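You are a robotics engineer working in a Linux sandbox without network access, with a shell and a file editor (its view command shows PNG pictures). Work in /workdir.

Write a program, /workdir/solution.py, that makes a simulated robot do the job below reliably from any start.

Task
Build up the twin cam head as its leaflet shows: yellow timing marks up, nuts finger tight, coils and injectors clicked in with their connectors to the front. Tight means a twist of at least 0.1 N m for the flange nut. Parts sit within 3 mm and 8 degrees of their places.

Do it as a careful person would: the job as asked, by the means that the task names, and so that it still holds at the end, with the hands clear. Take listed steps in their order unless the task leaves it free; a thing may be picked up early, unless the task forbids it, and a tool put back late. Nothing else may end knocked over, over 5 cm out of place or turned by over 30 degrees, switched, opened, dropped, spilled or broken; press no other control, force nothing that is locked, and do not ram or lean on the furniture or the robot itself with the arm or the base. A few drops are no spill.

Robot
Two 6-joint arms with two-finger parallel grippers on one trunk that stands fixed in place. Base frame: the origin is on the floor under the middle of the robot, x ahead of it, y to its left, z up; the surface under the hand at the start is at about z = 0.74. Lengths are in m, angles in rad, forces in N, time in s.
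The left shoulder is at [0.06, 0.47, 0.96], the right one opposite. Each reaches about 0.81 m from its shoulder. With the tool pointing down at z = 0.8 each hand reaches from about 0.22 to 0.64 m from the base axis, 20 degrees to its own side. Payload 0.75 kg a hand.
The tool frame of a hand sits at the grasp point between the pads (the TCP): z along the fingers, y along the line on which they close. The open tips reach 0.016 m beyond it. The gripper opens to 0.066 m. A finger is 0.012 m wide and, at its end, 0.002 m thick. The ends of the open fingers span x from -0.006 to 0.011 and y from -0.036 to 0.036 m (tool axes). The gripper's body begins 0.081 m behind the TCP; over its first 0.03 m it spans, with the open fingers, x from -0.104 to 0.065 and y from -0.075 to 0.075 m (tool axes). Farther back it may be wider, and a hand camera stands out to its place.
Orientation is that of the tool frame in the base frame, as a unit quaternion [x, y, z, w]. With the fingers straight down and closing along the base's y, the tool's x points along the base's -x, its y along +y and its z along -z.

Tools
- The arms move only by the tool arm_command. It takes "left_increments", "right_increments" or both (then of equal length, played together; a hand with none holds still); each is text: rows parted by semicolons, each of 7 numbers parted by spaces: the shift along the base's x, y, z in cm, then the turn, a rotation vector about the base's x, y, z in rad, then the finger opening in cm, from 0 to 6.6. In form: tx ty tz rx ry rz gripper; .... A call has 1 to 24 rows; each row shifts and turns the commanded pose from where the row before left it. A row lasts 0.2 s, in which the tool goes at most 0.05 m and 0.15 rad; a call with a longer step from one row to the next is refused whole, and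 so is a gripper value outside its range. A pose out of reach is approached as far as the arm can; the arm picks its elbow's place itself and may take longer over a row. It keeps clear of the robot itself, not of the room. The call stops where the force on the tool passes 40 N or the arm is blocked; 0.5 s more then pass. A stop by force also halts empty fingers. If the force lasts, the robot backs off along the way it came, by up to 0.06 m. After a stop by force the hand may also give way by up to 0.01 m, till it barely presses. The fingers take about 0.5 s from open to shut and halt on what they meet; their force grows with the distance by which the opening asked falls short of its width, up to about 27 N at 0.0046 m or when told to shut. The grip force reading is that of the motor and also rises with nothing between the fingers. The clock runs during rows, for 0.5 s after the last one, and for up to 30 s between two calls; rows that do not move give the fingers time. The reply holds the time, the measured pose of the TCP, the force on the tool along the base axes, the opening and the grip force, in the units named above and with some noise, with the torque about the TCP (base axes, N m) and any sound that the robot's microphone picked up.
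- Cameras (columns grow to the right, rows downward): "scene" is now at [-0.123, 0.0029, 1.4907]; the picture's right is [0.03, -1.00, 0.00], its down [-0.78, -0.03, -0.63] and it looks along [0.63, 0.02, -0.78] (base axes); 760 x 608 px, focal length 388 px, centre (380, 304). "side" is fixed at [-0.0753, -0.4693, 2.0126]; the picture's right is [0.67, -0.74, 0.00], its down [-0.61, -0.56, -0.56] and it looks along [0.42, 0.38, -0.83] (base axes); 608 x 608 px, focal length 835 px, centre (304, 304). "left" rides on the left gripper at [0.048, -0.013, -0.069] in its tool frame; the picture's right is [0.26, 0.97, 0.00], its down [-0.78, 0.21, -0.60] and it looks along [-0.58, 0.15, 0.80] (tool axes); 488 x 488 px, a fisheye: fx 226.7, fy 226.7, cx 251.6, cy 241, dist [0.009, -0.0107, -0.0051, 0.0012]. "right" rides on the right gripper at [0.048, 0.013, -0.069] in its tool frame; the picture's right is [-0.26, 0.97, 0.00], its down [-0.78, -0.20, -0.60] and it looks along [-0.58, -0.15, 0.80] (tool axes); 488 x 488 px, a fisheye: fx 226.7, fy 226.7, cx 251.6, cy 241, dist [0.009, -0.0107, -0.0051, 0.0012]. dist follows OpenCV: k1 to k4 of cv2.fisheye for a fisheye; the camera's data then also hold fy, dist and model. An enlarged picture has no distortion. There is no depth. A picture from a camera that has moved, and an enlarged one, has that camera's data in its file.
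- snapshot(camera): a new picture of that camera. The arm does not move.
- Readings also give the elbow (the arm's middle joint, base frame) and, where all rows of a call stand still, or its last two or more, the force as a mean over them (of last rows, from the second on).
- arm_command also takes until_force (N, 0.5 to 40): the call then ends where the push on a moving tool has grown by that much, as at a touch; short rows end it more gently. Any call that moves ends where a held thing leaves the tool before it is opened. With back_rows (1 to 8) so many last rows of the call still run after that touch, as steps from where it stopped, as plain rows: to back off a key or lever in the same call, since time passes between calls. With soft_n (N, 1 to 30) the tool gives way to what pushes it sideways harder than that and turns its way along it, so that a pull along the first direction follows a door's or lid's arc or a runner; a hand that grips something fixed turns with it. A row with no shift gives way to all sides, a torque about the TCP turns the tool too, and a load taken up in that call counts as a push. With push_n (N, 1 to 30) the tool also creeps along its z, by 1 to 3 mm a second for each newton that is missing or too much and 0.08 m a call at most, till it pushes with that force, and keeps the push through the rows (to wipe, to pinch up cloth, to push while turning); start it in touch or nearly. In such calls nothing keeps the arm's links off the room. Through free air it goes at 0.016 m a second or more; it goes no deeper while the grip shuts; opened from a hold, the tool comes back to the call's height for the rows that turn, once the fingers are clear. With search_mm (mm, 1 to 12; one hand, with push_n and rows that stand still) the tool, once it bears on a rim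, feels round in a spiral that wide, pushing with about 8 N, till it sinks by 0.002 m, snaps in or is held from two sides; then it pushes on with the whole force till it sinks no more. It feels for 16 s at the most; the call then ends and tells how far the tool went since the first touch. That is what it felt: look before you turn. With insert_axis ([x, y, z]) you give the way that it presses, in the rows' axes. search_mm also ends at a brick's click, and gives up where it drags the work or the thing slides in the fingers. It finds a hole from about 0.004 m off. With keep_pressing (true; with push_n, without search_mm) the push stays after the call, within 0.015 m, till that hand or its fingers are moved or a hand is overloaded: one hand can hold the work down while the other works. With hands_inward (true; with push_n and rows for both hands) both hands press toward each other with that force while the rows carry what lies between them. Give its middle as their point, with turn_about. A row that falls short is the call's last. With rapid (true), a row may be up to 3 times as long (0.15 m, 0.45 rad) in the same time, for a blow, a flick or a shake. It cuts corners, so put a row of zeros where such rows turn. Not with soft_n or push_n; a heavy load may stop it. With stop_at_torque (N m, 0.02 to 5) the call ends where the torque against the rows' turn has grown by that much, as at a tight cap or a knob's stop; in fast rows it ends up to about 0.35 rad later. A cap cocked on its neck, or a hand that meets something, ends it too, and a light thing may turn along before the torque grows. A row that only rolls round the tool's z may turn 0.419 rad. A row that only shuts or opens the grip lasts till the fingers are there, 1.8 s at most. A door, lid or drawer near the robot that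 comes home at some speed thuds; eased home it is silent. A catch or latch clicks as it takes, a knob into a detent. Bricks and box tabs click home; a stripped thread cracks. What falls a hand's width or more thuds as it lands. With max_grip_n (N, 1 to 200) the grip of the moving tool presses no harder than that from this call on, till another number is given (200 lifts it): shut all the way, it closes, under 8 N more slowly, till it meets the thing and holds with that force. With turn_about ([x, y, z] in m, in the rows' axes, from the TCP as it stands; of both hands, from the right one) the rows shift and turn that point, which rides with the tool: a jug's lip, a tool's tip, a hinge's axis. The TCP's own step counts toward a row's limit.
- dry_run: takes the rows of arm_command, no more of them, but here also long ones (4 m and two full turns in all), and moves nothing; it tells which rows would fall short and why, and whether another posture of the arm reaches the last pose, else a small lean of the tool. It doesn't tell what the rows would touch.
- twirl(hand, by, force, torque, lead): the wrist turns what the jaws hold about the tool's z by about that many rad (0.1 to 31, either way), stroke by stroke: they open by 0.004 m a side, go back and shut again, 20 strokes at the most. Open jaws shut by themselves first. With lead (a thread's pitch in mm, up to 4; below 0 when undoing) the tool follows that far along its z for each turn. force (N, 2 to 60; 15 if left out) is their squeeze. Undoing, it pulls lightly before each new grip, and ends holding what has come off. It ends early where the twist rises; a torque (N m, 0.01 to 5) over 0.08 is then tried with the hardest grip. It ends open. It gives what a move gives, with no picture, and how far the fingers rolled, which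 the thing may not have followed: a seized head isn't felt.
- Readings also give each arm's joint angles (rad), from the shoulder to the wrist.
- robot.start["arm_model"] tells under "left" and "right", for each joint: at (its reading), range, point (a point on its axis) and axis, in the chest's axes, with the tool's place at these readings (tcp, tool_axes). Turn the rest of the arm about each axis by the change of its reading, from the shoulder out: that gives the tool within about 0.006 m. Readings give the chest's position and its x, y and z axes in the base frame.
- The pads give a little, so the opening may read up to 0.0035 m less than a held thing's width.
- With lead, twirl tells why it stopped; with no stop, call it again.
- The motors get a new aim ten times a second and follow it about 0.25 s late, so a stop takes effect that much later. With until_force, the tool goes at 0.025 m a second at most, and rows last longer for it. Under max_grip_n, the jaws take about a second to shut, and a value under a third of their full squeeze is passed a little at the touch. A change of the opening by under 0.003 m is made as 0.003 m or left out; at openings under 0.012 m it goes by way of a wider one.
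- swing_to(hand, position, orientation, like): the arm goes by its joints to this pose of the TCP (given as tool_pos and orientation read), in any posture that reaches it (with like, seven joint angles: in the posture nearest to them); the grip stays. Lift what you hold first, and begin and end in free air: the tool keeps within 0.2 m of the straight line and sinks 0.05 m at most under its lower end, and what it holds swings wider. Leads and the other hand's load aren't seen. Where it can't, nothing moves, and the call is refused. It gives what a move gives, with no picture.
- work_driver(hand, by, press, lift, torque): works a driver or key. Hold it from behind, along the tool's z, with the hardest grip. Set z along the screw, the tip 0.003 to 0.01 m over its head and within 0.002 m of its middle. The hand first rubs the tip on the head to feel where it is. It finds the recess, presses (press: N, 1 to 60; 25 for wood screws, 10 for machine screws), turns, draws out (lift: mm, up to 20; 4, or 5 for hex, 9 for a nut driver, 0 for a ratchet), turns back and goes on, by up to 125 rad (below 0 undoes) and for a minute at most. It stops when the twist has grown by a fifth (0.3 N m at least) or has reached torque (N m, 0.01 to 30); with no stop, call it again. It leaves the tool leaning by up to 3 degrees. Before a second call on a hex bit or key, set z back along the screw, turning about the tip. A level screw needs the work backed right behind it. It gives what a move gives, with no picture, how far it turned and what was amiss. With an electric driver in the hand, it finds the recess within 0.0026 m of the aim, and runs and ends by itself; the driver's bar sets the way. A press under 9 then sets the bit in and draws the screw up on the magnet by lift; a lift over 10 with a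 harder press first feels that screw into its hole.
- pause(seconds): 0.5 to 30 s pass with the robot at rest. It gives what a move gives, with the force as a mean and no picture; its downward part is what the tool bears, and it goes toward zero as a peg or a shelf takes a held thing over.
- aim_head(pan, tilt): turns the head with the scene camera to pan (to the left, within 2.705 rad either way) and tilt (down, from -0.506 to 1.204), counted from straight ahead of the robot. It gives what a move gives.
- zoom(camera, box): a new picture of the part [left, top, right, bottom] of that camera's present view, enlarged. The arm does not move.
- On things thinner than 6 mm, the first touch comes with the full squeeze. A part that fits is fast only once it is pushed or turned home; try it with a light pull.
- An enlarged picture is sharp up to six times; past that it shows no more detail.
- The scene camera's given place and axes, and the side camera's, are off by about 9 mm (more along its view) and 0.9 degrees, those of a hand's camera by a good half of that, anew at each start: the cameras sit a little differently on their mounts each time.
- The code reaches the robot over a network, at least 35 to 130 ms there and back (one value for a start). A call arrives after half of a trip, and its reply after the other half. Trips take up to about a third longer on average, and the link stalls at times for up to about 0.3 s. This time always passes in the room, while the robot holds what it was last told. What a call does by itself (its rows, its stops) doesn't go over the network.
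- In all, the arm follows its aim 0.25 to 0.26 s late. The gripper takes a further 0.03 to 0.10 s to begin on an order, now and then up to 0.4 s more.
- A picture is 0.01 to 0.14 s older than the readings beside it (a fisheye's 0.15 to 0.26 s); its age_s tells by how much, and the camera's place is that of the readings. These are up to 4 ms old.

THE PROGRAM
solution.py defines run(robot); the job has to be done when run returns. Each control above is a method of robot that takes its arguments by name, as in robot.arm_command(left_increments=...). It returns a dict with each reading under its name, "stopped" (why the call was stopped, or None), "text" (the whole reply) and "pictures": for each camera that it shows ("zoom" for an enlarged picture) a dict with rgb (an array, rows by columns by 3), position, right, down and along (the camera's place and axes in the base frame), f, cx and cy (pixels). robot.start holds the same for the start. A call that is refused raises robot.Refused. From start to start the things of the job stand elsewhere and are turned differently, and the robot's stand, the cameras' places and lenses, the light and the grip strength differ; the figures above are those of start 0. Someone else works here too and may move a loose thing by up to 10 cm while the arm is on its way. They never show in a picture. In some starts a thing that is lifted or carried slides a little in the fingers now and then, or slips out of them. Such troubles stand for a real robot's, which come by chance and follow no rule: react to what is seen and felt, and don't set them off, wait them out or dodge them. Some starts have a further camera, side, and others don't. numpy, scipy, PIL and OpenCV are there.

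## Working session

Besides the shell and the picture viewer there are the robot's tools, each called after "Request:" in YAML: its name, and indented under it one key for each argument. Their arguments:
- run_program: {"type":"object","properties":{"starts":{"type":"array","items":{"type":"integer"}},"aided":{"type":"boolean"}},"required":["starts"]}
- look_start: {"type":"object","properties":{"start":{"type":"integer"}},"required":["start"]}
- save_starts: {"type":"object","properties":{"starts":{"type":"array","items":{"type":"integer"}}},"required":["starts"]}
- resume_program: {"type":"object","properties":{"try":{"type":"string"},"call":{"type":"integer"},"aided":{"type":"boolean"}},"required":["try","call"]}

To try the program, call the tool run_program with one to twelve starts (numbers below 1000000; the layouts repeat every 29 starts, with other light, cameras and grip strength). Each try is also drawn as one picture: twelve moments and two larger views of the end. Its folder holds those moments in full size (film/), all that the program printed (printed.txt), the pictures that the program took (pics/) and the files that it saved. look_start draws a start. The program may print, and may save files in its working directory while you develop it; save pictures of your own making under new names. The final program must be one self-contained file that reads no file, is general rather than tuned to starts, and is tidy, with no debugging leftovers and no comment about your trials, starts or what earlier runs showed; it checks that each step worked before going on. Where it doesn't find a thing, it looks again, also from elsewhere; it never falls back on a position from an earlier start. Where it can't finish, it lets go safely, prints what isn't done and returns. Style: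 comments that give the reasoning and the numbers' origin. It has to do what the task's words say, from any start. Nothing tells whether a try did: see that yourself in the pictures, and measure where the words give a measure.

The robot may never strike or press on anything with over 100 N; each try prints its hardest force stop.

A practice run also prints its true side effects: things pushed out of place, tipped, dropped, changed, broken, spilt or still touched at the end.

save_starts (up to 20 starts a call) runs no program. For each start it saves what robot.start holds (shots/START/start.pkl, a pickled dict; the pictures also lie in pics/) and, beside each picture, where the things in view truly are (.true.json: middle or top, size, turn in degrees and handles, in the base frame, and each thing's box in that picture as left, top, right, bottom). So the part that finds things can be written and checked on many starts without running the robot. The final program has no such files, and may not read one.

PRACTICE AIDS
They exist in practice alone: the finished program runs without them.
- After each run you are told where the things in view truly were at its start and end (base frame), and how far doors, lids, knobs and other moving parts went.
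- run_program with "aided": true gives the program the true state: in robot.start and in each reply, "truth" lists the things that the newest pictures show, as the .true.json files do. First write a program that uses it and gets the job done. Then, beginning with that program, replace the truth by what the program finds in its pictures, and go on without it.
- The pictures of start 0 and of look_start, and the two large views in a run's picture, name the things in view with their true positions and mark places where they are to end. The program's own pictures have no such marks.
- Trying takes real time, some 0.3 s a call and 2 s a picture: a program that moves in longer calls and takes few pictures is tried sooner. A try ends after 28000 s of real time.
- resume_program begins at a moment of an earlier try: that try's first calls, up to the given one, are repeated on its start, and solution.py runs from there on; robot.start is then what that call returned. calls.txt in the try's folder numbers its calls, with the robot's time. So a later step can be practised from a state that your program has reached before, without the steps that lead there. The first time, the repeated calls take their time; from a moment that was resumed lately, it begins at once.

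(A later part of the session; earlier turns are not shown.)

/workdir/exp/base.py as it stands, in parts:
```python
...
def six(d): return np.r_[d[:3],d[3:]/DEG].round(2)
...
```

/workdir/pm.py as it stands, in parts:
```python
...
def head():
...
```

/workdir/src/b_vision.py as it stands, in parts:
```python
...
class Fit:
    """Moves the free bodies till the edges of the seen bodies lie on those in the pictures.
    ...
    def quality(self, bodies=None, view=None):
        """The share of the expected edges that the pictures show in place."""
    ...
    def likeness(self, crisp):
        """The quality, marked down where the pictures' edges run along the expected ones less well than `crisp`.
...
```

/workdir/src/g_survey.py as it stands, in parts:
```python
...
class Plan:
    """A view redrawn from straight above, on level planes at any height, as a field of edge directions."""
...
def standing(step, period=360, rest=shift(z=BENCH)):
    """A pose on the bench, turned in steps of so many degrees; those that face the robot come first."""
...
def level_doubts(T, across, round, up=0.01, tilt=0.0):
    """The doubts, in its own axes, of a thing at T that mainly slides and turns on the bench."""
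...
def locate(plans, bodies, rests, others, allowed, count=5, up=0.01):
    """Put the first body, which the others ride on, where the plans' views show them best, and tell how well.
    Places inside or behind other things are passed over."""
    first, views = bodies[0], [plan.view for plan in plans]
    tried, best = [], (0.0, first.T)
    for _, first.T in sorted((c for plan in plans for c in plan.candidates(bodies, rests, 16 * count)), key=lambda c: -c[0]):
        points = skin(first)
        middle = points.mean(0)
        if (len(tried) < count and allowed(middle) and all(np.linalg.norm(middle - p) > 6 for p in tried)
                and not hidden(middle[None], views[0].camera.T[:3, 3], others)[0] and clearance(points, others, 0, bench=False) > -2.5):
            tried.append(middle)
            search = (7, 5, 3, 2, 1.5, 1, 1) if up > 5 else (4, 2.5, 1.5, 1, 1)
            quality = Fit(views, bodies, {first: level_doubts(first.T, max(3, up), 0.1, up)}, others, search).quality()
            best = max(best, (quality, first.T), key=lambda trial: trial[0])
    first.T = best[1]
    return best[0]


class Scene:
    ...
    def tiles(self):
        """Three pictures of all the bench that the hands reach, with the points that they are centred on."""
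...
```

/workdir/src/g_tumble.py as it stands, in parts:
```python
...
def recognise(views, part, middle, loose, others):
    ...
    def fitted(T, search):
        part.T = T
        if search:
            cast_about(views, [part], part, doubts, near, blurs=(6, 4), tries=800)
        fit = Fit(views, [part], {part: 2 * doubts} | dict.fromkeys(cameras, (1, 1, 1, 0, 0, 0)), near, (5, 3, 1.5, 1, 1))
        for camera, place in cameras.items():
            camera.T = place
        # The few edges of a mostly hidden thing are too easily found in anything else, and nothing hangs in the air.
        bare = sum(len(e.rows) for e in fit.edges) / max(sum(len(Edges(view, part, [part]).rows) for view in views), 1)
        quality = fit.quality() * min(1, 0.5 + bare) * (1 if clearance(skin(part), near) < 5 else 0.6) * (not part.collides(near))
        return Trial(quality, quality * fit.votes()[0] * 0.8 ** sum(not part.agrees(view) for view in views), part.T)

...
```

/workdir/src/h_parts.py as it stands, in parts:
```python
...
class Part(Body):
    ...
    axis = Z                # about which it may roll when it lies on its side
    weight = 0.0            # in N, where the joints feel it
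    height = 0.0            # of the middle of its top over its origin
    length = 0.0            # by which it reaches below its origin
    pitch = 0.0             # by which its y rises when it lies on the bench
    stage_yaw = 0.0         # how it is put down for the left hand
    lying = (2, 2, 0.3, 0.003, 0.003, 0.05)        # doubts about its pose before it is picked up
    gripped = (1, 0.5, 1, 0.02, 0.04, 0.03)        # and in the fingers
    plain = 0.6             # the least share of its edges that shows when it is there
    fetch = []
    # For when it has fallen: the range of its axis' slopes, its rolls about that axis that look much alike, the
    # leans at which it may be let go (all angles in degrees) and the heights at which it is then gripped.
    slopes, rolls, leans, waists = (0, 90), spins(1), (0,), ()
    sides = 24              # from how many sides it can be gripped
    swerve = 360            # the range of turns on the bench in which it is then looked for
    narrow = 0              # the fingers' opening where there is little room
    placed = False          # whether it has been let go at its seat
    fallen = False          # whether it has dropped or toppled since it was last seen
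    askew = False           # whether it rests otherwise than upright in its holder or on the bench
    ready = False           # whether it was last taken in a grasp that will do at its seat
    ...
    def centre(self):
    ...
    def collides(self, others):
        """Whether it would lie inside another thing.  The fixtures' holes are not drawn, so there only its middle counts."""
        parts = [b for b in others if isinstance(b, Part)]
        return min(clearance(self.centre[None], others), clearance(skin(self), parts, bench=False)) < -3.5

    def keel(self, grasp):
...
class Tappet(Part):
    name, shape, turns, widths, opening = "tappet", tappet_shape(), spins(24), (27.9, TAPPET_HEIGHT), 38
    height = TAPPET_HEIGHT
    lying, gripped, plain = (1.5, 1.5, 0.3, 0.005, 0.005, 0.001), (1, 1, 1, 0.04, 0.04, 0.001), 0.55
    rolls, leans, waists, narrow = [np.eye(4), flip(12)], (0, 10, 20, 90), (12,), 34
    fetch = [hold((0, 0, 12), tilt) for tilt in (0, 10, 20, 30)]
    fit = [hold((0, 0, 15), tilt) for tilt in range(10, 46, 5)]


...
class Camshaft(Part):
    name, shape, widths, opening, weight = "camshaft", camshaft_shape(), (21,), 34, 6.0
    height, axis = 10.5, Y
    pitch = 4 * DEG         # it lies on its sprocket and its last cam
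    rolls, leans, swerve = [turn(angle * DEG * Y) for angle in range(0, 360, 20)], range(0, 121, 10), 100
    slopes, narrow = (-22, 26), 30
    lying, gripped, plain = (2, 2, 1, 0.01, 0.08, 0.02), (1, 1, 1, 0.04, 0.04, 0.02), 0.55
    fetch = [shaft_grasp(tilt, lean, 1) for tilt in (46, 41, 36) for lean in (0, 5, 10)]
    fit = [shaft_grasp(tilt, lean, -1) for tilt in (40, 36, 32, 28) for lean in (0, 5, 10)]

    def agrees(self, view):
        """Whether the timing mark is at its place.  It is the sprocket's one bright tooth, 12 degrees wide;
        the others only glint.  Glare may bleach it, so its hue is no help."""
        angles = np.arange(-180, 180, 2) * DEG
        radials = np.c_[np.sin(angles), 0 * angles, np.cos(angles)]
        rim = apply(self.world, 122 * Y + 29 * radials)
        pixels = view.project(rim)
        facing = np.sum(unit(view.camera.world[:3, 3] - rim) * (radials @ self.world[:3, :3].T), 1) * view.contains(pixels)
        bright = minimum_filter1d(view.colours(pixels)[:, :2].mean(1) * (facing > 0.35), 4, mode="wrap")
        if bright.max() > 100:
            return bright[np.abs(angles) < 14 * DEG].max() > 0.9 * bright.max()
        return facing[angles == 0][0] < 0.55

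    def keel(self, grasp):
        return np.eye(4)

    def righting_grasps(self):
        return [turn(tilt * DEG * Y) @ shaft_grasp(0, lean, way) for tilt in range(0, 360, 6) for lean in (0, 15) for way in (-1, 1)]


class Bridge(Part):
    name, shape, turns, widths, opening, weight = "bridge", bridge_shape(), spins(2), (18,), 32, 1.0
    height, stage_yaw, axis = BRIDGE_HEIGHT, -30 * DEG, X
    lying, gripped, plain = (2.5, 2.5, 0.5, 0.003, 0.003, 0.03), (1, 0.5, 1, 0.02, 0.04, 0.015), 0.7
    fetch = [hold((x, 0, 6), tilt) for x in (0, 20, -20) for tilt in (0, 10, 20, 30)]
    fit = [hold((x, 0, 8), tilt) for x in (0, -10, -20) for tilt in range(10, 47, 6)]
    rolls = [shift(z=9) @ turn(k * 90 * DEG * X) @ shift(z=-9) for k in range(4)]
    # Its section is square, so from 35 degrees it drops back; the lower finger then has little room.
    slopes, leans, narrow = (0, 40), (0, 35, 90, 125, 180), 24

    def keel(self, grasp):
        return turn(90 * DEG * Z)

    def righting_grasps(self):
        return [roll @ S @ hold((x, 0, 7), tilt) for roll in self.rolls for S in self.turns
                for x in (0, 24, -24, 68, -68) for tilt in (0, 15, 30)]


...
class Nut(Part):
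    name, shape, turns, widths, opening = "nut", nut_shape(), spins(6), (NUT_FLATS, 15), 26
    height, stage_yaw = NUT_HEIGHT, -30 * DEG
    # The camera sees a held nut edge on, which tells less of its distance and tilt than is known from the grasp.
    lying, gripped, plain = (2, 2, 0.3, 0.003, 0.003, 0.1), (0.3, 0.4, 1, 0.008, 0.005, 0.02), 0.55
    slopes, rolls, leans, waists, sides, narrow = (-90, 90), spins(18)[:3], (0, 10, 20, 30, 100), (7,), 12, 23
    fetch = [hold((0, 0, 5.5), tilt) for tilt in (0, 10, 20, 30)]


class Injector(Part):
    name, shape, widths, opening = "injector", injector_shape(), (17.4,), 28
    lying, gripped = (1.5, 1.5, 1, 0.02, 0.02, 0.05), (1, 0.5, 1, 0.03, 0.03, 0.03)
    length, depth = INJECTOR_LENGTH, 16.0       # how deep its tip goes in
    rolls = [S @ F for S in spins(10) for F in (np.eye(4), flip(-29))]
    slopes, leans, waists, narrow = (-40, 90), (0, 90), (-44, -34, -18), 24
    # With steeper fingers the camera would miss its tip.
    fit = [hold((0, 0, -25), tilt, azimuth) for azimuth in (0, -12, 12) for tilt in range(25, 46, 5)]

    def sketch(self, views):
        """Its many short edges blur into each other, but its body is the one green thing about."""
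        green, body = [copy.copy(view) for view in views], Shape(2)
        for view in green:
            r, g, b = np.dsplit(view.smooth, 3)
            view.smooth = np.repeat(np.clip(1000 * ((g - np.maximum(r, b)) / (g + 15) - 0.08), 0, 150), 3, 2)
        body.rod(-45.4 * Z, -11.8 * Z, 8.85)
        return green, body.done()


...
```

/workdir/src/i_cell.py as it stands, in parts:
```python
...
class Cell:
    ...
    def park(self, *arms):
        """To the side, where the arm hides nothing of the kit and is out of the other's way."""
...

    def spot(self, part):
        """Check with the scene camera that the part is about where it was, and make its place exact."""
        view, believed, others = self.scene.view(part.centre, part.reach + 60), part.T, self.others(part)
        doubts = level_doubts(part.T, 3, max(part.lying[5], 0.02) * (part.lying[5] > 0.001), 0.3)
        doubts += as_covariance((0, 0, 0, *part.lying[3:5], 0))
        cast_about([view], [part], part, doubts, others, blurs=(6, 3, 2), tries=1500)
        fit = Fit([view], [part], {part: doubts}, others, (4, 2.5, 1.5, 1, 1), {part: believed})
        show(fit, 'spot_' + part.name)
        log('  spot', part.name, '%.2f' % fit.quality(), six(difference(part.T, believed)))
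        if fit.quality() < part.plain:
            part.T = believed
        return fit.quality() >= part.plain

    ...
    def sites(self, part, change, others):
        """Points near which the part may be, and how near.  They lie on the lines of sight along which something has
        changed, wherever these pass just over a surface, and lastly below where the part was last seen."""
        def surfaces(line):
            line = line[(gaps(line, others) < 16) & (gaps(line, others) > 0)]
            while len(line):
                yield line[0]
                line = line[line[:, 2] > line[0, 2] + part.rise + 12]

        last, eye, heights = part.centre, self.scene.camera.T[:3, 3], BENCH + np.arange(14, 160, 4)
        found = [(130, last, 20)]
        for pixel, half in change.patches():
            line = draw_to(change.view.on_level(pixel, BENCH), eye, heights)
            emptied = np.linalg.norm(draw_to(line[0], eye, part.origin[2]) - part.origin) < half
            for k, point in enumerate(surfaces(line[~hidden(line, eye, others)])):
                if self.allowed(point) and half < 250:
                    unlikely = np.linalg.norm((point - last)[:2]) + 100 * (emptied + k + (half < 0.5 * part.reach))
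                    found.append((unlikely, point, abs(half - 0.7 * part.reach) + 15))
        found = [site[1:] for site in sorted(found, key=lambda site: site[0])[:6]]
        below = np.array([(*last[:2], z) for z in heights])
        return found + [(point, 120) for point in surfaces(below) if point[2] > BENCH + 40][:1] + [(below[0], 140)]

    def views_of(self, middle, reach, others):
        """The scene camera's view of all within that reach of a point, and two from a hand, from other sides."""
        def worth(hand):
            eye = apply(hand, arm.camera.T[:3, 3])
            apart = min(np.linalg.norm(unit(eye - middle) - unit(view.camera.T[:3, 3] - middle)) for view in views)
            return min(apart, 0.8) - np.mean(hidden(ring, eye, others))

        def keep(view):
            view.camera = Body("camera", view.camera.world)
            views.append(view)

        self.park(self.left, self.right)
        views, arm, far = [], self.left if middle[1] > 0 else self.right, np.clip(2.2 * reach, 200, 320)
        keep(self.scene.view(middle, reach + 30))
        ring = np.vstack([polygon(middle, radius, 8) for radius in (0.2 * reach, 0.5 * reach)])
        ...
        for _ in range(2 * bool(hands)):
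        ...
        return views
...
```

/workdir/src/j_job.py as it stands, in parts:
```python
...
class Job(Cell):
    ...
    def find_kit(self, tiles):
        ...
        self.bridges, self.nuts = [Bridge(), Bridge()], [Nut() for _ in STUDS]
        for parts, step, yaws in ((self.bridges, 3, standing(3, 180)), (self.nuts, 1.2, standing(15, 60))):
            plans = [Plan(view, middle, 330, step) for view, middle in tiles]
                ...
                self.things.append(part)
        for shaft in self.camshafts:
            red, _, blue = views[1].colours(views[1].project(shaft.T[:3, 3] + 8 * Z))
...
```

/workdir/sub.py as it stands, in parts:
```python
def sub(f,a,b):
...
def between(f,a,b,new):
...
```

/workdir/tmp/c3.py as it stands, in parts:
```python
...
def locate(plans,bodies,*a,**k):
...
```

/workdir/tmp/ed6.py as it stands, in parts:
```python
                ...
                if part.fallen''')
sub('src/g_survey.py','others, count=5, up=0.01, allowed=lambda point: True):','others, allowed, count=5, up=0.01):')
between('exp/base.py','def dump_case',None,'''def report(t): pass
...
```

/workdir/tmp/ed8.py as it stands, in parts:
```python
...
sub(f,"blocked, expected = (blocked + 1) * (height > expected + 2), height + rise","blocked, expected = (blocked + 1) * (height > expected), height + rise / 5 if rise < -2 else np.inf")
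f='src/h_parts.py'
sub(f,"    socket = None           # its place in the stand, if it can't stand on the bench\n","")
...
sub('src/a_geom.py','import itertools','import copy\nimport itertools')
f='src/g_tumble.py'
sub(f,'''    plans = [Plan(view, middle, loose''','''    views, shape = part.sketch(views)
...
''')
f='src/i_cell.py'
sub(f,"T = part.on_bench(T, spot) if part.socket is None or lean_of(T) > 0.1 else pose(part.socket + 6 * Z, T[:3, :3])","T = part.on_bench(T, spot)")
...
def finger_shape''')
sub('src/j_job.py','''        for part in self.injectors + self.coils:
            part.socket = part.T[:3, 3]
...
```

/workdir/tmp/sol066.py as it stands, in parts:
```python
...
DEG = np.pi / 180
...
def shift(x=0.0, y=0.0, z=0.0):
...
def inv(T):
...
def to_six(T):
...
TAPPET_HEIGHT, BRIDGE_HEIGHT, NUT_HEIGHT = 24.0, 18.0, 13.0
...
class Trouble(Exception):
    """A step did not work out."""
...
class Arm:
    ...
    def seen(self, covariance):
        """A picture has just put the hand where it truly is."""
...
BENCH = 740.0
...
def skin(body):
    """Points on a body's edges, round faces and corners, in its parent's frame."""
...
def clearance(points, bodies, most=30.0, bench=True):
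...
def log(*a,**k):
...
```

```bash
cd /workdir && python3 - <<'E'
from sub import *
sub('src/g_survey.py','''            quality = Fit(views, bodies, {first: level_doubts(first.T, max(3, up), 0.1, up)}, others, search).quality()
''','''            quality = Fit(views, bodies, {first: level_doubts(first.T, max(3, up), 0.1, up)}, others, search).likeness(0.37)
''')
sub('src/g_tumble.py','''        quality = fit.quality() * min(1, 0.5 + bare) * (1 if clearance(skin(part), near) < 5 else 0.6) * (not part.collides(near))
''','''        quality = fit.likeness(part.crisp) * min(1, 0.5 + bare) * (1 if clearance(skin(part), near) < 5 else 0.6)
        quality *= not part.collides(near)
''')
sub('src/h_parts.py','''    plain = 0.6             # the least share of its edges that shows when it is there
''','''    plain = 0.6             # the least share of its edges that shows when it is there
    crisp = 0.45            # and how well their directions then agree; less where they are short and close together
    stances = ()            # the poses in which it stands on the bench by itself
''')
sub('src/h_parts.py','''        return min(clearance(self.centre[None], others), clearance(skin(self), parts, bench=False)) < -3.5
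''','''        return (min(clearance(self.centre[None], others), clearance(skin(self), parts, bench=False)) < -3.5
                or any(np.linalg.norm(part.centre - self.centre) < 8 for part in parts))
''')
sub('src/h_parts.py','''    height = TAPPET_HEIGHT
''','''    height, stances = TAPPET_HEIGHT, standing(15, 15)
''')
sub('src/h_parts.py','''    slopes, narrow = (-22, 26), 30
''','''    slopes, narrow, crisp = (-22, 26), 30, 0.33
''')
sub('src/h_parts.py','''    height, stage_yaw, axis = BRIDGE_HEIGHT, -30 * DEG, X
''','''    height, stage_yaw, axis, stances = BRIDGE_HEIGHT, -30 * DEG, X, standing(3, 180)
''')
sub('src/h_parts.py','''    height, stage_yaw = NUT_HEIGHT, -30 * DEG
''','''    height, stage_yaw, stances = NUT_HEIGHT, -30 * DEG, standing(15, 60)
''')
sub('src/h_parts.py','''    lying, gripped = (1.5, 1.5, 1, 0.02, 0.02, 0.05), (1, 0.5, 1, 0.03, 0.03, 0.03)
''','''    lying, gripped, crisp = (1.5, 1.5, 1, 0.02, 0.02, 0.05), (1, 0.5, 1, 0.03, 0.03, 0.03), 0.33
''')
between('src/j_job.py','        for parts, step, yaws in','        for shaft in self.camshafts:','''        for part in self.bridges + self.nuts:
            if not self.discover(tiles, part, self.things):
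                raise Trouble(f"a {part.name} is nowhere to be seen")
            log('found', part.name, six(to_six(shift(595, 125, 740) @ inv(self.head.T) @ part.T)))
            self.things.append(part)
''')
sub('src/i_cell.py','''    def spot(self, part):
''','''    def discover(self, tiles, part, others):
        """Look all over the bench for a part that stands on it, and tell whether there is one."""
        plans = [Plan(view, middle, 330, np.clip(part.reach / 18, 1.2, 3)) for view, middle in tiles]
        return locate(plans, [part], part.stances, others, self.allowed) > part.plain - 0.1

    def spot(self, part):
''')
between('src/i_cell.py','        found = [site[1:] for site in sorted(found','    def views_of','''        yield from [site[1:] for site in sorted(found, key=lambda site: site[0])[:6]]
        self.park(self.left, self.right)
        if part.stances and self.discover(self.scene.tiles(), part, others):
            yield part.centre, 15
        below = np.array([(*last[:2], z) for z in heights])
        yield from [(point, 120) for point in surfaces(below) if point[2] > BENCH + 40][:1] + [(below[0], 140)]

''')
sub('src/i_cell.py','''        """Points near which the part may be, and how near.  They lie on the lines of sight along which something has
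        changed, wherever these pass just over a surface, and lastly below where the part was last seen."""''','''        """Points near which the part may be, and how near: on the lines of sight along which something has changed,
        wherever these pass just over a surface; where something like it stands; and below where it was last seen."""''')
E
grep -n "reach / 18" src/*.py; ./mk.sh exp/base.py exp/full.py; time python3 tmp/c3.py 066_start117 066_start34 066_start90 066_start101 066_start116 066_start118 066_start119 066_start89 066_start93 2>&1 | grep -v "^level\|^found\|^band\|seam" | grep "066\|nut"
```

```text
src/g_tumble.py:33:    step, eyes = np.clip(part.reach / 18, 1.2, 3), [view.camera.T[:3, 3] for view in views]
src/i_cell.py:158:        plans = [Plan(view, middle, 330, np.clip(part.reach / 18, 1.2, 3)) for view, middle in tiles]
066_start117
    nut 0.67/0.47 0.65/0.47 0.68/0.47 0.64/0.42 0.30/0.07 -> 0.68 [ 361. -281.]
    nut 0.67/0.47 0.65/0.47 0.64/0.42 0.30/0.07 0.34/0.16 -> 0.67 [ 533. -238.]
    nut 0.65/0.47 0.64/0.42 0.30/0.07 0.34/0.16 0.32/0.20 -> 0.65 [ 532. -290.]
    nut 0.64/0.42 0.30/0.07 0.34/0.16 0.32/0.20 0.64/0.21 -> 0.64 [ 612. -336.]
066_start34
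    nut 0.69/0.44 0.51/0.41 0.72/0.50 0.66/0.47 0.41/0.18 -> 0.72 [ 547. -221.]
    nut 0.69/0.44 0.51/0.41 0.66/0.47 0.41/0.18 0.20/0.05 -> 0.69 [ 496. -221.]
    nut 0.51/0.41 0.66/0.47 0.41/0.18 0.20/0.05 0.14/0.07 -> 0.66 [ 405. -130.]
    nut 0.51/0.41 0.41/0.18 0.20/0.05 0.14/0.07 0.25/0.16 -> 0.51 [ 501. -341.]
066_start90
    nut 0.71/0.51 0.72/0.47 0.69/0.51 0.72/0.44 0.49/0.19 -> 0.72 [ 499. -311.]
    nut 0.71/0.51 0.72/0.47 0.69/0.51 0.49/0.19 0.46/0.19 -> 0.72 [ 564. -277.]
    nut 0.71/0.51 0.69/0.51 0.49/0.19 0.46/0.19 0.41/0.13 -> 0.71 [ 566. -166.]
    nut 0.69/0.51 0.49/0.19 0.46/0.19 0.41/0.13 0.49/0.16 -> 0.69 [ 475. -265.]
066_start101
    nut 0.60/0.43 0.66/0.46 0.65/0.43 0.73/0.51 0.35/0.16 -> 0.73 [ 429. -211.]
    nut 0.60/0.43 0.66/0.46 0.65/0.43 0.35/0.16 0.38/0.23 -> 0.66 [ 514. -192.]
    nut 0.60/0.43 0.65/0.43 0.35/0.16 0.38/0.23 0.30/0.24 -> 0.65 [ 435. -262.]
    nut 0.60/0.43 0.35/0.16 0.38/0.23 0.30/0.24 0.21/0.11 -> 0.60 [ 535. -335.]
066_start116
    nut 0.68/0.51 0.71/0.49 0.71/0.50 0.59/0.42 0.25/0.18 -> 0.71 [ 458. -294.]
    nut 0.68/0.51 0.71/0.50 0.59/0.42 0.25/0.18 0.49/0.18 -> 0.71 [ 441. -246.]
    nut 0.68/0.51 0.59/0.42 0.25/0.18 0.49/0.18 0.13/0.09 -> 0.68 [ 391. -304.]
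    nut 0.59/0.42 0.25/0.18 0.49/0.18 0.13/0.09 0.25/0.09 -> 0.59 [ 505. -228.]
066_start118
    nut 0.74/0.53 0.80/0.54 0.77/0.54 0.78/0.50 0.32/0.24 -> 0.80 [ 463. -242.]
    nut 0.74/0.53 0.77/0.54 0.78/0.50 0.32/0.24 0.29/0.07 -> 0.78 [ 516. -205.]
    nut 0.74/0.53 0.77/0.54 0.32/0.24 0.29/0.07 0.26/0.08 -> 0.77 [ 418. -251.]
    nut 0.74/0.53 0.32/0.24 0.29/0.07 0.26/0.08 0.22/0.17 -> 0.74 [ 398. -303.]
066_start119
    nut 0.70/0.49 0.61/0.42 0.59/0.43 0.58/0.41 0.45/0.20 -> 0.70 [ 470. -273.]
    nut 0.61/0.42 0.59/0.43 0.58/0.41 0.45/0.20 0.30/0.19 -> 0.61 [ 492. -317.]
    nut 0.59/0.43 0.58/0.41 0.45/0.20 0.30/0.19 0.47/0.19 -> 0.59 [ 558. -284.]
    nut 0.58/0.41 0.45/0.20 0.30/0.19 0.47/0.19 0.34/0.15 -> 0.58 [ 560. -174.]
066_start89
    nut 0.81/0.55 0.73/0.54 0.81/0.56 0.74/0.51 0.40/0.13 -> 0.81 [ 415. -242.]
    nut 0.81/0.55 0.73/0.54 0.74/0.51 0.40/0.13 0.30/0.10 -> 0.81 [ 512. -196.]
    nut 0.73/0.54 0.74/0.51 0.40/0.13 0.30/0.10 0.25/0.18 -> 0.74 [ 459. -232.]
    nut 0.73/0.54 0.40/0.13 0.30/0.10 0.25/0.18 0.40/0.14 -> 0.73 [ 395. -295.]
066_start93
    nut 0.68/0.49 0.60/0.44 0.65/0.46 0.74/0.50 0.43/0.19 -> 0.74 [ 514. -203.]
    nut 0.68/0.49 0.60/0.44 0.65/0.46 0.43/0.19 0.30/0.14 -> 0.68 [ 415. -251.]
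    nut 0.60/0.44 0.65/0.46 0.43/0.19 0.30/0.14 0.25/0.21 -> 0.65 [ 557. -242.]
    nut 0.60/0.44 0.43/0.19 0.30/0.14 0.25/0.21 0.37/0.16 -> 0.60 [ 563. -325.]
real	1m39.063s
user	1m40.859s
sys	0m2.346s
```

Request:
run_program:
  starts: [117,120,121,122,123,124,125,126,127]

```text
start 117: the program ran to its end; ended at 2781 s after 1485 calls; force stops 0; side effects: none; picture: runs/067_start117/film.png
truly, at the start (base frame, m): bucket tappet middle [0.525, 0.325, 0.755], turned -90.0 degrees; bucket tappet middle [0.525, 0.377, 0.755], turned -90.0 degrees; bucket tappet middle [0.525, 0.429, 0.755], turned -90.0 degrees; bucket tappet middle [0.525, 0.481, 0.755], turned -90.0 degrees; bucket tappet middle [0.581, 0.325, 0.755], turned -90.0 degrees; bucket tappet middle [0.581, 0.377, 0.755], turned -90.0 degrees; bucket tappet middle [0.581, 0.429, 0.755], turned -90.0 degrees; bucket tappet middle [0.581, 0.481, 0.755], turned -90.0 degrees; blue banded camshaft middle [0.619, -0.18, 0.773], turned -90.0 degrees; red banded camshaft middle [0.683, -0.18, 0.773], turned -90.0 degrees; bearing bridge middle [0.557, -0.137, 0.749], turned 0.0 degrees; bearing bridge middle [0.431, -0.155, 0.749], turned -35.0 degrees; flange nut middle [0.543, -0.244, 0.746], turned -82.0 degrees; flange nut middle [0.621, -0.342, 0.746], turned -93.0 degrees; flange nut middle [0.541, -0.296, 0.746], turned -99.0 degrees; flange nut middle [0.37, -0.285, 0.746], turned -67.0 degrees
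truly, at the end (base frame, m): bucket tappet middle [0.55, 0.063, 0.823], turned -90.0 degrees; bucket tappet middle [0.55, 0.099, 0.823], turned -165.0 degrees; bucket tappet middle [0.55, 0.151, 0.823], turned -120.0 degrees; bucket tappet middle [0.55, 0.187, 0.823], turned 180.0 degrees; bucket tappet middle [0.64, 0.063, 0.823], turned -90.0 degrees; bucket tappet middle [0.64, 0.099, 0.823], turned -180.0 degrees; bucket tappet middle [0.64, 0.151, 0.823], turned -151.0 degrees; bucket tappet middle [0.64, 0.187, 0.823], turned -121.0 degrees; blue banded camshaft middle [0.55, 0.13, 0.85], turned -90.0 degrees; red banded camshaft middle [0.64, 0.13, 0.85], turned -90.0 degrees; bearing bridge middle [0.596, 0.22, 0.859], turned 90.0 degrees; bearing bridge middle [0.596, 0.03, 0.859], turned 90.0 degrees; flange nut middle [0.665, 0.22, 0.875], turned 121.0 degrees; flange nut middle [0.525, 0.22, 0.875], turned 49.0 degrees; flange nut middle [0.525, 0.03, 0.875], turned 94.0 degrees; flange nut middle [0.665, 0.03, 0.875], turned 109.0 degrees
ALL DONE []

start 120: the program ran to its end; ended at 2565 s after 1359 calls; force stops 0; side effects: none; picture: runs/067_start120/film.png
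truly, at the start (base frame, m): bucket tappet middle [0.525, 0.325, 0.755], turned -90.0 degrees; bucket tappet middle [0.525, 0.377, 0.755], turned -90.0 degrees; bucket tappet middle [0.525, 0.429, 0.755], turned -90.0 degrees; bucket tappet middle [0.525, 0.481, 0.755], turned -90.0 degrees; bucket tappet middle [0.581, 0.325, 0.755], turned -90.0 degrees; bucket tappet middle [0.581, 0.377, 0.755], turned -90.0 degrees; bucket tappet middle [0.581, 0.429, 0.755], turned -90.0 degrees; bucket tappet middle [0.581, 0.481, 0.755], turned -90.0 degrees; blue banded camshaft middle [0.619, -0.18, 0.773], turned -90.0 degrees; red banded camshaft middle [0.683, -0.18, 0.773], turned -90.0 degrees; bearing bridge middle [0.447, -0.023, 0.749], turned -8.0 degrees; bearing bridge middle [0.55, -0.105, 0.749], turned 0.0 degrees; flange nut middle [0.454, -0.212, 0.746], turned -63.0 degrees; flange nut middle [0.563, -0.345, 0.746], turned -70.0 degrees; flange nut middle [0.47, -0.273, 0.746], turned -112.0 degrees; flange nut middle [0.561, -0.29, 0.746], turned -56.0 degrees
truly, at the end (base frame, m): bucket tappet middle [0.55, 0.063, 0.823], turned -91.0 degrees; bucket tappet middle [0.55, 0.099, 0.823], turned -165.0 degrees; bucket tappet middle [0.55, 0.151, 0.823], turned -120.0 degrees; bucket tappet middle [0.55, 0.187, 0.823], turned -163.0 degrees; bucket tappet middle [0.64, 0.063, 0.823], turned -90.0 degrees; bucket tappet middle [0.64, 0.099, 0.823], turned -177.0 degrees; bucket tappet middle [0.64, 0.151, 0.823], turned -73.0 degrees; bucket tappet middle [0.64, 0.187, 0.823], turned -121.0 degrees; blue banded camshaft middle [0.55, 0.13, 0.85], turned -90.0 degrees; red banded camshaft middle [0.64, 0.13, 0.85], turned -90.0 degrees; bearing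 bridge middle [0.596, 0.03, 0.859], turned 90.0 degrees; bearing bridge middle [0.596, 0.22, 0.859], turned 90.0 degrees; flange nut middle [0.665, 0.03, 0.875], turned 110.0 degrees; flange nut middle [0.525, 0.22, 0.875], turned 50.0 degrees; flange nut middle [0.525, 0.03, 0.875], turned -86.0 degrees; flange nut middle [0.665, 0.22, 0.875], turned 4.0 degrees
ALL DONE []

start 121: the program ran to its end; ended at 2702 s after 1501 calls; force stops 2, the hardest at 40 N; side effects: none; picture: runs/067_start121/film.png
truly, at the start (base frame, m): bucket tappet middle [0.525, 0.325, 0.755], turned -90.0 degrees; bucket tappet middle [0.525, 0.377, 0.755], turned -90.0 degrees; bucket tappet middle [0.525, 0.429, 0.755], turned -90.0 degrees; bucket tappet middle [0.525, 0.481, 0.755], turned -90.0 degrees; bucket tappet middle [0.581, 0.325, 0.755], turned -90.0 degrees; bucket tappet middle [0.581, 0.377, 0.755], turned -90.0 degrees; bucket tappet middle [0.581, 0.429, 0.755], turned -90.0 degrees; bucket tappet middle [0.581, 0.481, 0.755], turned -90.0 degrees; blue banded camshaft middle [0.619, -0.18, 0.773], turned -90.0 degrees; red banded camshaft middle [0.683, -0.18, 0.773], turned -90.0 degrees; bearing bridge middle [0.45, -0.068, 0.749], turned 0.0 degrees; bearing bridge middle [0.516, -0.11, 0.749], turned -16.0 degrees; flange nut middle [0.553, -0.219, 0.746], turned -112.0 degrees; flange nut middle [0.507, -0.339, 0.746], turned -104.0 degrees; flange nut middle [0.41, -0.129, 0.746], turned -71.0 degrees; flange nut middle [0.501, -0.219, 0.746], turned -52.0 degrees
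truly, at the end (base frame, m): bucket tappet middle [0.55, 0.063, 0.823], turned -89.0 degrees; bucket tappet middle [0.55, 0.099, 0.823], turned -179.0 degrees; bucket tappet middle [0.55, 0.151, 0.823], turned -120.0 degrees; bucket tappet middle [0.55, 0.187, 0.823], turned -165.0 degrees; bucket tappet middle [0.64, 0.063, 0.823], turned -90.0 degrees; bucket tappet middle [0.64, 0.099, 0.823], turned -178.0 degrees; bucket tappet middle [0.64, 0.151, 0.823], turned -76.0 degrees; bucket tappet middle [0.64, 0.187, 0.823], turned -135.0 degrees; blue banded camshaft middle [0.55, 0.13, 0.85], turned -90.0 degrees; red banded camshaft middle [0.64, 0.13, 0.85], turned -90.0 degrees; bearing bridge middle [0.596, 0.03, 0.859], turned 90.0 degrees; bearing bridge middle [0.595, 0.22, 0.859], turned 90.0 degrees; flange nut middle [0.525, 0.22, 0.875], turned -13.0 degrees; flange nut middle [0.665, 0.22, 0.875], turned 1.0 degrees; flange nut middle [0.665, 0.03, 0.875], turned 107.0 degrees; flange nut middle [0.525, 0.03, 0.875], turned -28.0 degrees
ALL DONE []

start 122: the program ran to its end; ended at 2436 s after 1284 calls; force stops 0; side effects: none; picture: runs/067_start122/film.png
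truly, at the start (base frame, m): bucket tappet middle [0.525, 0.325, 0.755], turned -90.0 degrees; bucket tappet middle [0.525, 0.377, 0.755], turned -90.0 degrees; bucket tappet middle [0.525, 0.429, 0.755], turned -90.0 degrees; bucket tappet middle [0.525, 0.481, 0.755], turned -90.0 degrees; bucket tappet middle [0.581, 0.325, 0.755], turned -90.0 degrees; bucket tappet middle [0.581, 0.377, 0.755], turned -90.0 degrees; bucket tappet middle [0.581, 0.429, 0.755], turned -90.0 degrees; bucket tappet middle [0.581, 0.481, 0.755], turned -90.0 degrees; blue banded camshaft middle [0.619, -0.18, 0.773], turned -90.0 degrees; red banded camshaft middle [0.683, -0.18, 0.773], turned -90.0 degrees; bearing bridge middle [0.452, -0.143, 0.749], turned -11.0 degrees; bearing bridge middle [0.552, -0.128, 0.749], turned -3.0 degrees; flange nut middle [0.552, -0.242, 0.746], turned -109.0 degrees; flange nut middle [0.508, -0.203, 0.746], turned -100.0 degrees; flange nut middle [0.41, -0.251, 0.746], turned -121.0 degrees; flange nut middle [0.559, -0.326, 0.746], turned -81.0 degrees
truly, at the end (base frame, m): bucket tappet middle [0.55, 0.063, 0.823], turned -90.0 degrees; bucket tappet middle [0.55, 0.099, 0.823], turned -164.0 degrees; bucket tappet middle [0.55, 0.151, 0.823], turned -121.0 degrees; bucket tappet middle [0.55, 0.187, 0.823], turned -179.0 degrees; bucket tappet middle [0.64, 0.063, 0.823], turned -91.0 degrees; bucket tappet middle [0.64, 0.099, 0.823], turned -180.0 degrees; bucket tappet middle [0.64, 0.151, 0.823], turned -74.0 degrees; bucket tappet middle [0.64, 0.187, 0.823], turned -121.0 degrees; blue banded camshaft middle [0.55, 0.13, 0.85], turned -90.0 degrees; red banded camshaft middle [0.64, 0.13, 0.85], turned -90.0 degrees;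 bearing bridge middle [0.596, 0.03, 0.859], turned 90.0 degrees; bearing bridge middle [0.595, 0.22, 0.859], turned 90.0 degrees; flange nut middle [0.665, 0.22, 0.875], turned -60.0 degrees; flange nut middle [0.525, 0.03, 0.875], turned -88.0 degrees; flange nut middle [0.665, 0.03, 0.875], turned 47.0 degrees; flange nut middle [0.525, 0.22, 0.875], turned 46.0 degrees
ALL DONE []

start 123: the program ran to its end; ended at 2653 s after 1426 calls; force stops 0; side effects: none; picture: runs/067_start123/film.png
truly, at the start (base frame, m): bucket tappet middle [0.525, 0.325, 0.755], turned -90.0 degrees; bucket tappet middle [0.525, 0.377, 0.755], turned -90.0 degrees; bucket tappet middle [0.525, 0.429, 0.755], turned -90.0 degrees; bucket tappet middle [0.525, 0.481, 0.755], turned -90.0 degrees; bucket tappet middle [0.581, 0.325, 0.755], turned -90.0 degrees; bucket tappet middle [0.581, 0.377, 0.755], turned -90.0 degrees; bucket tappet middle [0.581, 0.429, 0.755], turned -90.0 degrees; bucket tappet middle [0.581, 0.481, 0.755], turned -90.0 degrees; blue banded camshaft middle [0.619, -0.18, 0.773], turned -90.0 degrees; red banded camshaft middle [0.683, -0.18, 0.773], turned -90.0 degrees; bearing bridge middle [0.436, -0.138, 0.749], turned 5.0 degrees; bearing bridge middle [0.496, -0.116, 0.749], turned -11.0 degrees; flange nut middle [0.559, -0.261, 0.746], turned -110.0 degrees; flange nut middle [0.557, -0.314, 0.746], turned -115.0 degrees; flange nut middle [0.463, -0.278, 0.746], turned -112.0 degrees; flange nut middle [0.407, -0.303, 0.746], turned -55.0 degrees
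truly, at the end (base frame, m): bucket tappet middle [0.55, 0.063, 0.823], turned -90.0 degrees; bucket tappet middle [0.55, 0.099, 0.823], turned -164.0 degrees; bucket tappet middle [0.55, 0.151, 0.823], turned -120.0 degrees; bucket tappet middle [0.55, 0.187, 0.823], turned -157.0 degrees; bucket tappet middle [0.64, 0.063, 0.823], turned -90.0 degrees; bucket tappet middle [0.64, 0.099, 0.823], turned -106.0 degrees; bucket tappet middle [0.64, 0.151, 0.823], turned -148.0 degrees; bucket tappet middle [0.64, 0.187, 0.823], turned -107.0 degrees; blue banded camshaft middle [0.55, 0.129, 0.85], turned -90.0 degrees; red banded camshaft middle [0.64, 0.13, 0.85], turned -90.0 degrees; bearing bridge middle [0.595, 0.03, 0.859], turned 90.0 degrees; bearing bridge middle [0.595, 0.22, 0.859], turned 90.0 degrees; flange nut middle [0.525, 0.22, 0.875], turned -9.0 degrees; flange nut middle [0.665, 0.22, 0.875], turned 65.0 degrees; flange nut middle [0.525, 0.03, 0.875], turned -85.0 degrees; flange nut middle [0.665, 0.03, 0.875], turned 110.0 degrees
ALL DONE []

start 124: the program ran to its end; ended at 2568 s after 1364 calls; force stops 0; side effects: none; picture: runs/067_start124/film.png
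truly, at the start (base frame, m): bucket tappet middle [0.525, 0.325, 0.755], turned -90.0 degrees; bucket tappet middle [0.525, 0.377, 0.755], turned -90.0 degrees; bucket tappet middle [0.525, 0.429, 0.755], turned -90.0 degrees; bucket tappet middle [0.525, 0.481, 0.755], turned -90.0 degrees; bucket tappet middle [0.581, 0.325, 0.755], turned -90.0 degrees; bucket tappet middle [0.581, 0.377, 0.755], turned -90.0 degrees; bucket tappet middle [0.581, 0.429, 0.755], turned -90.0 degrees; bucket tappet middle [0.581, 0.481, 0.755], turned -90.0 degrees; blue banded camshaft middle [0.619, -0.18, 0.773], turned -90.0 degrees; red banded camshaft middle [0.683, -0.18, 0.773], turned -90.0 degrees; bearing bridge middle [0.555, -0.102, 0.749], turned 5.0 degrees; bearing bridge middle [0.445, -0.106, 0.749], turned -34.0 degrees; flange nut middle [0.489, -0.212, 0.746], turned -97.0 degrees; flange nut middle [0.561, -0.292, 0.746], turned -107.0 degrees; flange nut middle [0.408, -0.205, 0.746], turned -89.0 degrees; flange nut middle [0.494, -0.292, 0.746], turned -63.0 degrees
truly, at the end (base frame, m): bucket tappet middle [0.55, 0.063, 0.823], turned -165.0 degrees; bucket tappet middle [0.55, 0.099, 0.823], turned -91.0 degrees; bucket tappet middle [0.55, 0.151, 0.823], turned -120.0 degrees; bucket tappet middle [0.55, 0.187, 0.823], turned -178.0 degrees; bucket tappet middle [0.64, 0.064, 0.823], turned -75.0 degrees; bucket tappet middle [0.64, 0.099, 0.823], turned -102.0 degrees; bucket tappet middle [0.64, 0.151, 0.823], turned -151.0 degrees; bucket tappet middle [0.64, 0.187, 0.823], turned -104.0 degrees; blue banded camshaft middle [0.55, 0.13, 0.85], turned -90.0 degrees; red banded camshaft middle [0.64, 0.13, 0.85], turned -90.0 degrees; bearing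 bridge middle [0.595, 0.22, 0.859], turned 90.0 degrees; bearing bridge middle [0.596, 0.03, 0.859], turned 90.0 degrees; flange nut middle [0.525, 0.03, 0.875], turned 33.0 degrees; flange nut middle [0.525, 0.22, 0.875], turned -14.0 degrees; flange nut middle [0.665, 0.03, 0.875], turned 47.0 degrees; flange nut middle [0.665, 0.22, 0.875], turned 120.0 degrees
ALL DONE []

start 125: the program ran to its end; ended at 2637 s after 1384 calls; force stops 0; side effects: none; picture: runs/067_start125/film.png
truly, at the start (base frame, m): bucket tappet middle [0.525, 0.325, 0.755], turned -90.0 degrees; bucket tappet middle [0.525, 0.377, 0.755], turned -90.0 degrees; bucket tappet middle [0.525, 0.429, 0.755], turned -90.0 degrees; bucket tappet middle [0.525, 0.481, 0.755], turned -90.0 degrees; bucket tappet middle [0.581, 0.325, 0.755], turned -90.0 degrees; bucket tappet middle [0.581, 0.377, 0.755], turned -90.0 degrees; bucket tappet middle [0.581, 0.429, 0.755], turned -90.0 degrees; bucket tappet middle [0.581, 0.481, 0.755], turned -90.0 degrees; blue banded camshaft middle [0.619, -0.18, 0.773], turned -90.0 degrees; red banded camshaft middle [0.683, -0.18, 0.773], turned -90.0 degrees; bearing bridge middle [0.431, -0.139, 0.749], turned 8.0 degrees; bearing bridge middle [0.549, -0.11, 0.749], turned -4.0 degrees; flange nut middle [0.444, -0.255, 0.746], turned -87.0 degrees; flange nut middle [0.492, -0.218, 0.746], turned -100.0 degrees; flange nut middle [0.545, -0.266, 0.746], turned -78.0 degrees; flange nut middle [0.538, -0.339, 0.746], turned -63.0 degrees
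truly, at the end (base frame, m): bucket tappet middle [0.55, 0.063, 0.823], turned -88.0 degrees; bucket tappet middle [0.55, 0.099, 0.823], turned -179.0 degrees; bucket tappet middle [0.55, 0.151, 0.823], turned -119.0 degrees; bucket tappet middle [0.55, 0.187, 0.823], turned -166.0 degrees; bucket tappet middle [0.64, 0.063, 0.823], turned -90.0 degrees; bucket tappet middle [0.64, 0.099, 0.823], turned -104.0 degrees; bucket tappet middle [0.64, 0.151, 0.823], turned -151.0 degrees; bucket tappet middle [0.64, 0.187, 0.823], turned -105.0 degrees; blue banded camshaft middle [0.55, 0.13, 0.85], turned -90.0 degrees; red banded camshaft middle [0.64, 0.13, 0.85], turned -90.0 degrees; bearing bridge middle [0.596, 0.03, 0.859], turned 90.0 degrees; bearing bridge middle [0.595, 0.22, 0.859], turned 90.0 degrees; flange nut middle [0.665, 0.03, 0.875], turned 108.0 degrees; flange nut middle [0.525, 0.03, 0.875], turned 34.0 degrees; flange nut middle [0.525, 0.22, 0.875], turned 47.0 degrees; flange nut middle [0.665, 0.22, 0.875], turned 79.0 degrees
ALL DONE []

start 126: the program ran to its end; ended at 2653 s after 1410 calls; force stops 0; side effects: none; picture: runs/067_start126/film.png
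truly, at the start (base frame, m): bucket tappet middle [0.525, 0.325, 0.755], turned -90.0 degrees; bucket tappet middle [0.525, 0.377, 0.755], turned -90.0 degrees; bucket tappet middle [0.525, 0.429, 0.755], turned -90.0 degrees; bucket tappet middle [0.525, 0.481, 0.755], turned -90.0 degrees; bucket tappet middle [0.581, 0.325, 0.755], turned -90.0 degrees; bucket tappet middle [0.581, 0.377, 0.755], turned -90.0 degrees; bucket tappet middle [0.581, 0.429, 0.755], turned -90.0 degrees; bucket tappet middle [0.581, 0.481, 0.755], turned -90.0 degrees; blue banded camshaft middle [0.619, -0.18, 0.773], turned -90.0 degrees; red banded camshaft middle [0.683, -0.18, 0.773], turned -90.0 degrees; bearing bridge middle [0.473, -0.126, 0.749], turned -1.0 degrees; bearing bridge middle [0.531, -0.121, 0.749], turned -3.0 degrees; flange nut middle [0.546, -0.26, 0.746], turned -106.0 degrees; flange nut middle [0.614, -0.337, 0.746], turned -107.0 degrees; flange nut middle [0.4, -0.183, 0.746], turned -73.0 degrees; flange nut middle [0.429, -0.265, 0.746], turned -59.0 degrees
truly, at the end (base frame, m): bucket tappet middle [0.55, 0.063, 0.823], turned -86.0 degrees; bucket tappet middle [0.55, 0.099, 0.823], turned -165.0 degrees; bucket tappet middle [0.55, 0.151, 0.823], turned -120.0 degrees; bucket tappet middle [0.55, 0.187, 0.823], turned -165.0 degrees; bucket tappet middle [0.64, 0.063, 0.823], turned -84.0 degrees; bucket tappet middle [0.64, 0.099, 0.823], turned -106.0 degrees; bucket tappet middle [0.64, 0.151, 0.823], turned -149.0 degrees; bucket tappet middle [0.64, 0.187, 0.823], turned -106.0 degrees; blue banded camshaft middle [0.55, 0.131, 0.85], turned -90.0 degrees; red banded camshaft middle [0.64, 0.13, 0.85], turned -90.0 degrees; bearing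 bridge middle [0.595, 0.03, 0.859], turned 90.0 degrees; bearing bridge middle [0.595, 0.22, 0.859], turned 90.0 degrees; flange nut middle [0.665, 0.22, 0.875], turned 63.0 degrees; flange nut middle [0.525, 0.22, 0.875], turned -13.0 degrees; flange nut middle [0.665, 0.03, 0.875], turned 107.0 degrees; flange nut middle [0.525, 0.03, 0.875], turned 93.0 degrees
ALL DONE []

start 127: the program ran to its end; ended at 2825 s after 1493 calls; force stops 0; side effects: none; picture: runs/067_start127/film.png
truly, at the start (base frame, m): bucket tappet middle [0.525, 0.325, 0.755], turned -90.0 degrees; bucket tappet middle [0.525, 0.377, 0.755], turned -90.0 degrees; bucket tappet middle [0.525, 0.429, 0.755], turned -90.0 degrees; bucket tappet middle [0.525, 0.481, 0.755], turned -90.0 degrees; bucket tappet middle [0.58, 0.324, 0.755], turned -83.0 degrees; bucket tappet middle [0.581, 0.377, 0.755], turned -90.0 degrees; bucket tappet middle [0.581, 0.429, 0.755], turned -90.0 degrees; bucket tappet middle [0.581, 0.481, 0.755], turned -90.0 degrees; blue banded camshaft middle [0.619, -0.18, 0.773], turned -90.0 degrees; red banded camshaft middle [0.683, -0.18, 0.773], turned -90.0 degrees; bearing bridge middle [0.557, -0.113, 0.749], turned 3.0 degrees; bearing bridge middle [0.413, -0.006, 0.749], turned 3.0 degrees; flange nut middle [0.451, -0.16, 0.746], turned -102.0 degrees; flange nut middle [0.47, -0.309, 0.746], turned -67.0 degrees; flange nut middle [0.509, -0.229, 0.746], turned -66.0 degrees; flange nut middle [0.525, -0.309, 0.746], turned -121.0 degrees
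truly, at the end (base frame, m): bucket tappet middle [0.55, 0.063, 0.823], turned -90.0 degrees; bucket tappet middle [0.55, 0.099, 0.823], turned -164.0 degrees; bucket tappet middle [0.55, 0.151, 0.823], turned -120.0 degrees; bucket tappet middle [0.55, 0.187, 0.823], turned -179.0 degrees; bucket tappet middle [0.64, 0.063, 0.823], turned -84.0 degrees; bucket tappet middle [0.64, 0.099, 0.823], turned -179.0 degrees; bucket tappet middle [0.64, 0.151, 0.823], turned -75.0 degrees; bucket tappet middle [0.64, 0.187, 0.823], turned -135.0 degrees; blue banded camshaft middle [0.55, 0.13, 0.85], turned -90.0 degrees; red banded camshaft middle [0.64, 0.129, 0.85], turned -90.0 degrees; bearing bridge middle [0.595, 0.22, 0.859], turned 90.0 degrees; bearing bridge middle [0.596, 0.03, 0.859], turned 90.0 degrees; flange nut middle [0.665, 0.03, 0.875], turned -9.0 degrees; flange nut middle [0.525, 0.03, 0.875], turned -25.0 degrees; flange nut middle [0.665, 0.22, 0.875], turned 4.0 degrees; flange nut middle [0.525, 0.22, 0.875], turned -9.0 degrees
ALL DONE []
```

```bash
cd /workdir; for d in runs/067_*; do echo $d; grep -n "TROUBLE\|STOP\|stopped\|not found\|FOUND" $d/log.txt | cut -c1-150; rm -rf $d/pics; done; rm -rf runs/066_start117/pics
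```

```text
runs/067_start117
367:TROUBLE the bridge is not where it was 
383:  FOUND bridge 0.91 False [400.9  -54.07 749.  ] z [0. 0. 1.] 
runs/067_start120
593:TROUBLE the fingers do not get to the nut 
runs/067_start121
443:TROUBLE the bridge is not where it was 
450:  FOUND bridge 0.87 False [285.53 -24.18 749.  ] z [0. 0. 1.] 
593:   STOPPED stopped in row 8 (left hand): the force on the tool passed its limit at 40 N (the readings are from after the stop); the commanded pose
594:TROUBLE the fingers missed the nut 
1161:   STOPPED stopped in row 4 (left hand): the force on the tool passed its limit at 40 N (the readings are from after the stop); the commanded pos
runs/067_start122
713:TROUBLE the nut is not on its stud 
runs/067_start123
304:   LOST tappet [523.25 475.99 766.1   -0.01   0.     0.06] stopped in row 6 (left hand): the held thing left the tool; the commanded pose is now t
305:TROUBLE the tappet slipped out of the fingers 
314:  FOUND tappet 0.85 True [524.29 476.22 755.53] z [0. 0. 1.] 
runs/067_start124
368:TROUBLE the bridge is not where it was 
376:  FOUND bridge 0.86 False [367.31  78.08 749.  ] z [0. 0. 1.] 
runs/067_start125
465:TROUBLE the bridge is not where it was 
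472:  FOUND bridge 0.87 False [293.71 -16.86 749.  ] z [0. 0. 1.] 
runs/067_start126
41:   LOST tappet [583.73 330.33 767.89  -0.55  -0.19 -44.33] stopped in row 7 (left hand): the held thing left the tool; the commanded pose is now th
42:TROUBLE the tappet slipped out of the fingers 
50:  FOUND tappet 0.85 True [583.57 331.2  754.77] z [-0.    0.01  1.  ] 
59:   LOST tappet [583.04 331.1  767.54  -0.72  -0.84 -43.25] stopped in row 7 (left hand): the held thing left the tool; the commanded pose is now th
60:TROUBLE the tappet slipped out of the fingers 
69:  FOUND tappet 0.86 True [582.27 330.71 755.47] z [0.   0.01 1.  ] 
868:TROUBLE the nut is not where it was 
876:  FOUND nut 0.70 False [ 523.05 -338.7   746.3 ] z [0. 0. 1.] 
runs/067_start127
434:   LOST bridge [342.62  -1.26 819.01   0.12  -0.61 -30.2 ] stopped in row 5 (left hand): the held thing left the tool; the commanded pose is now t
435:TROUBLE the bridge slipped out of the fingers 
457:  FOUND bridge 0.79 True [380.69  63.89 749.13] z [-0.02 -0.03 -1.  ] 
483:  FOUND bridge 0.85 True [385.07 332.9  749.8 ] z [ 0.5   0.87 -0.02] 
507:  FOUND bridge 0.85 True [387.8  338.53 749.76] z [ 0.49  0.87 -0.02] 
531:  FOUND bridge 0.88 False [383.71 331.14 749.  ] z [0. 0. 1.] 
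```

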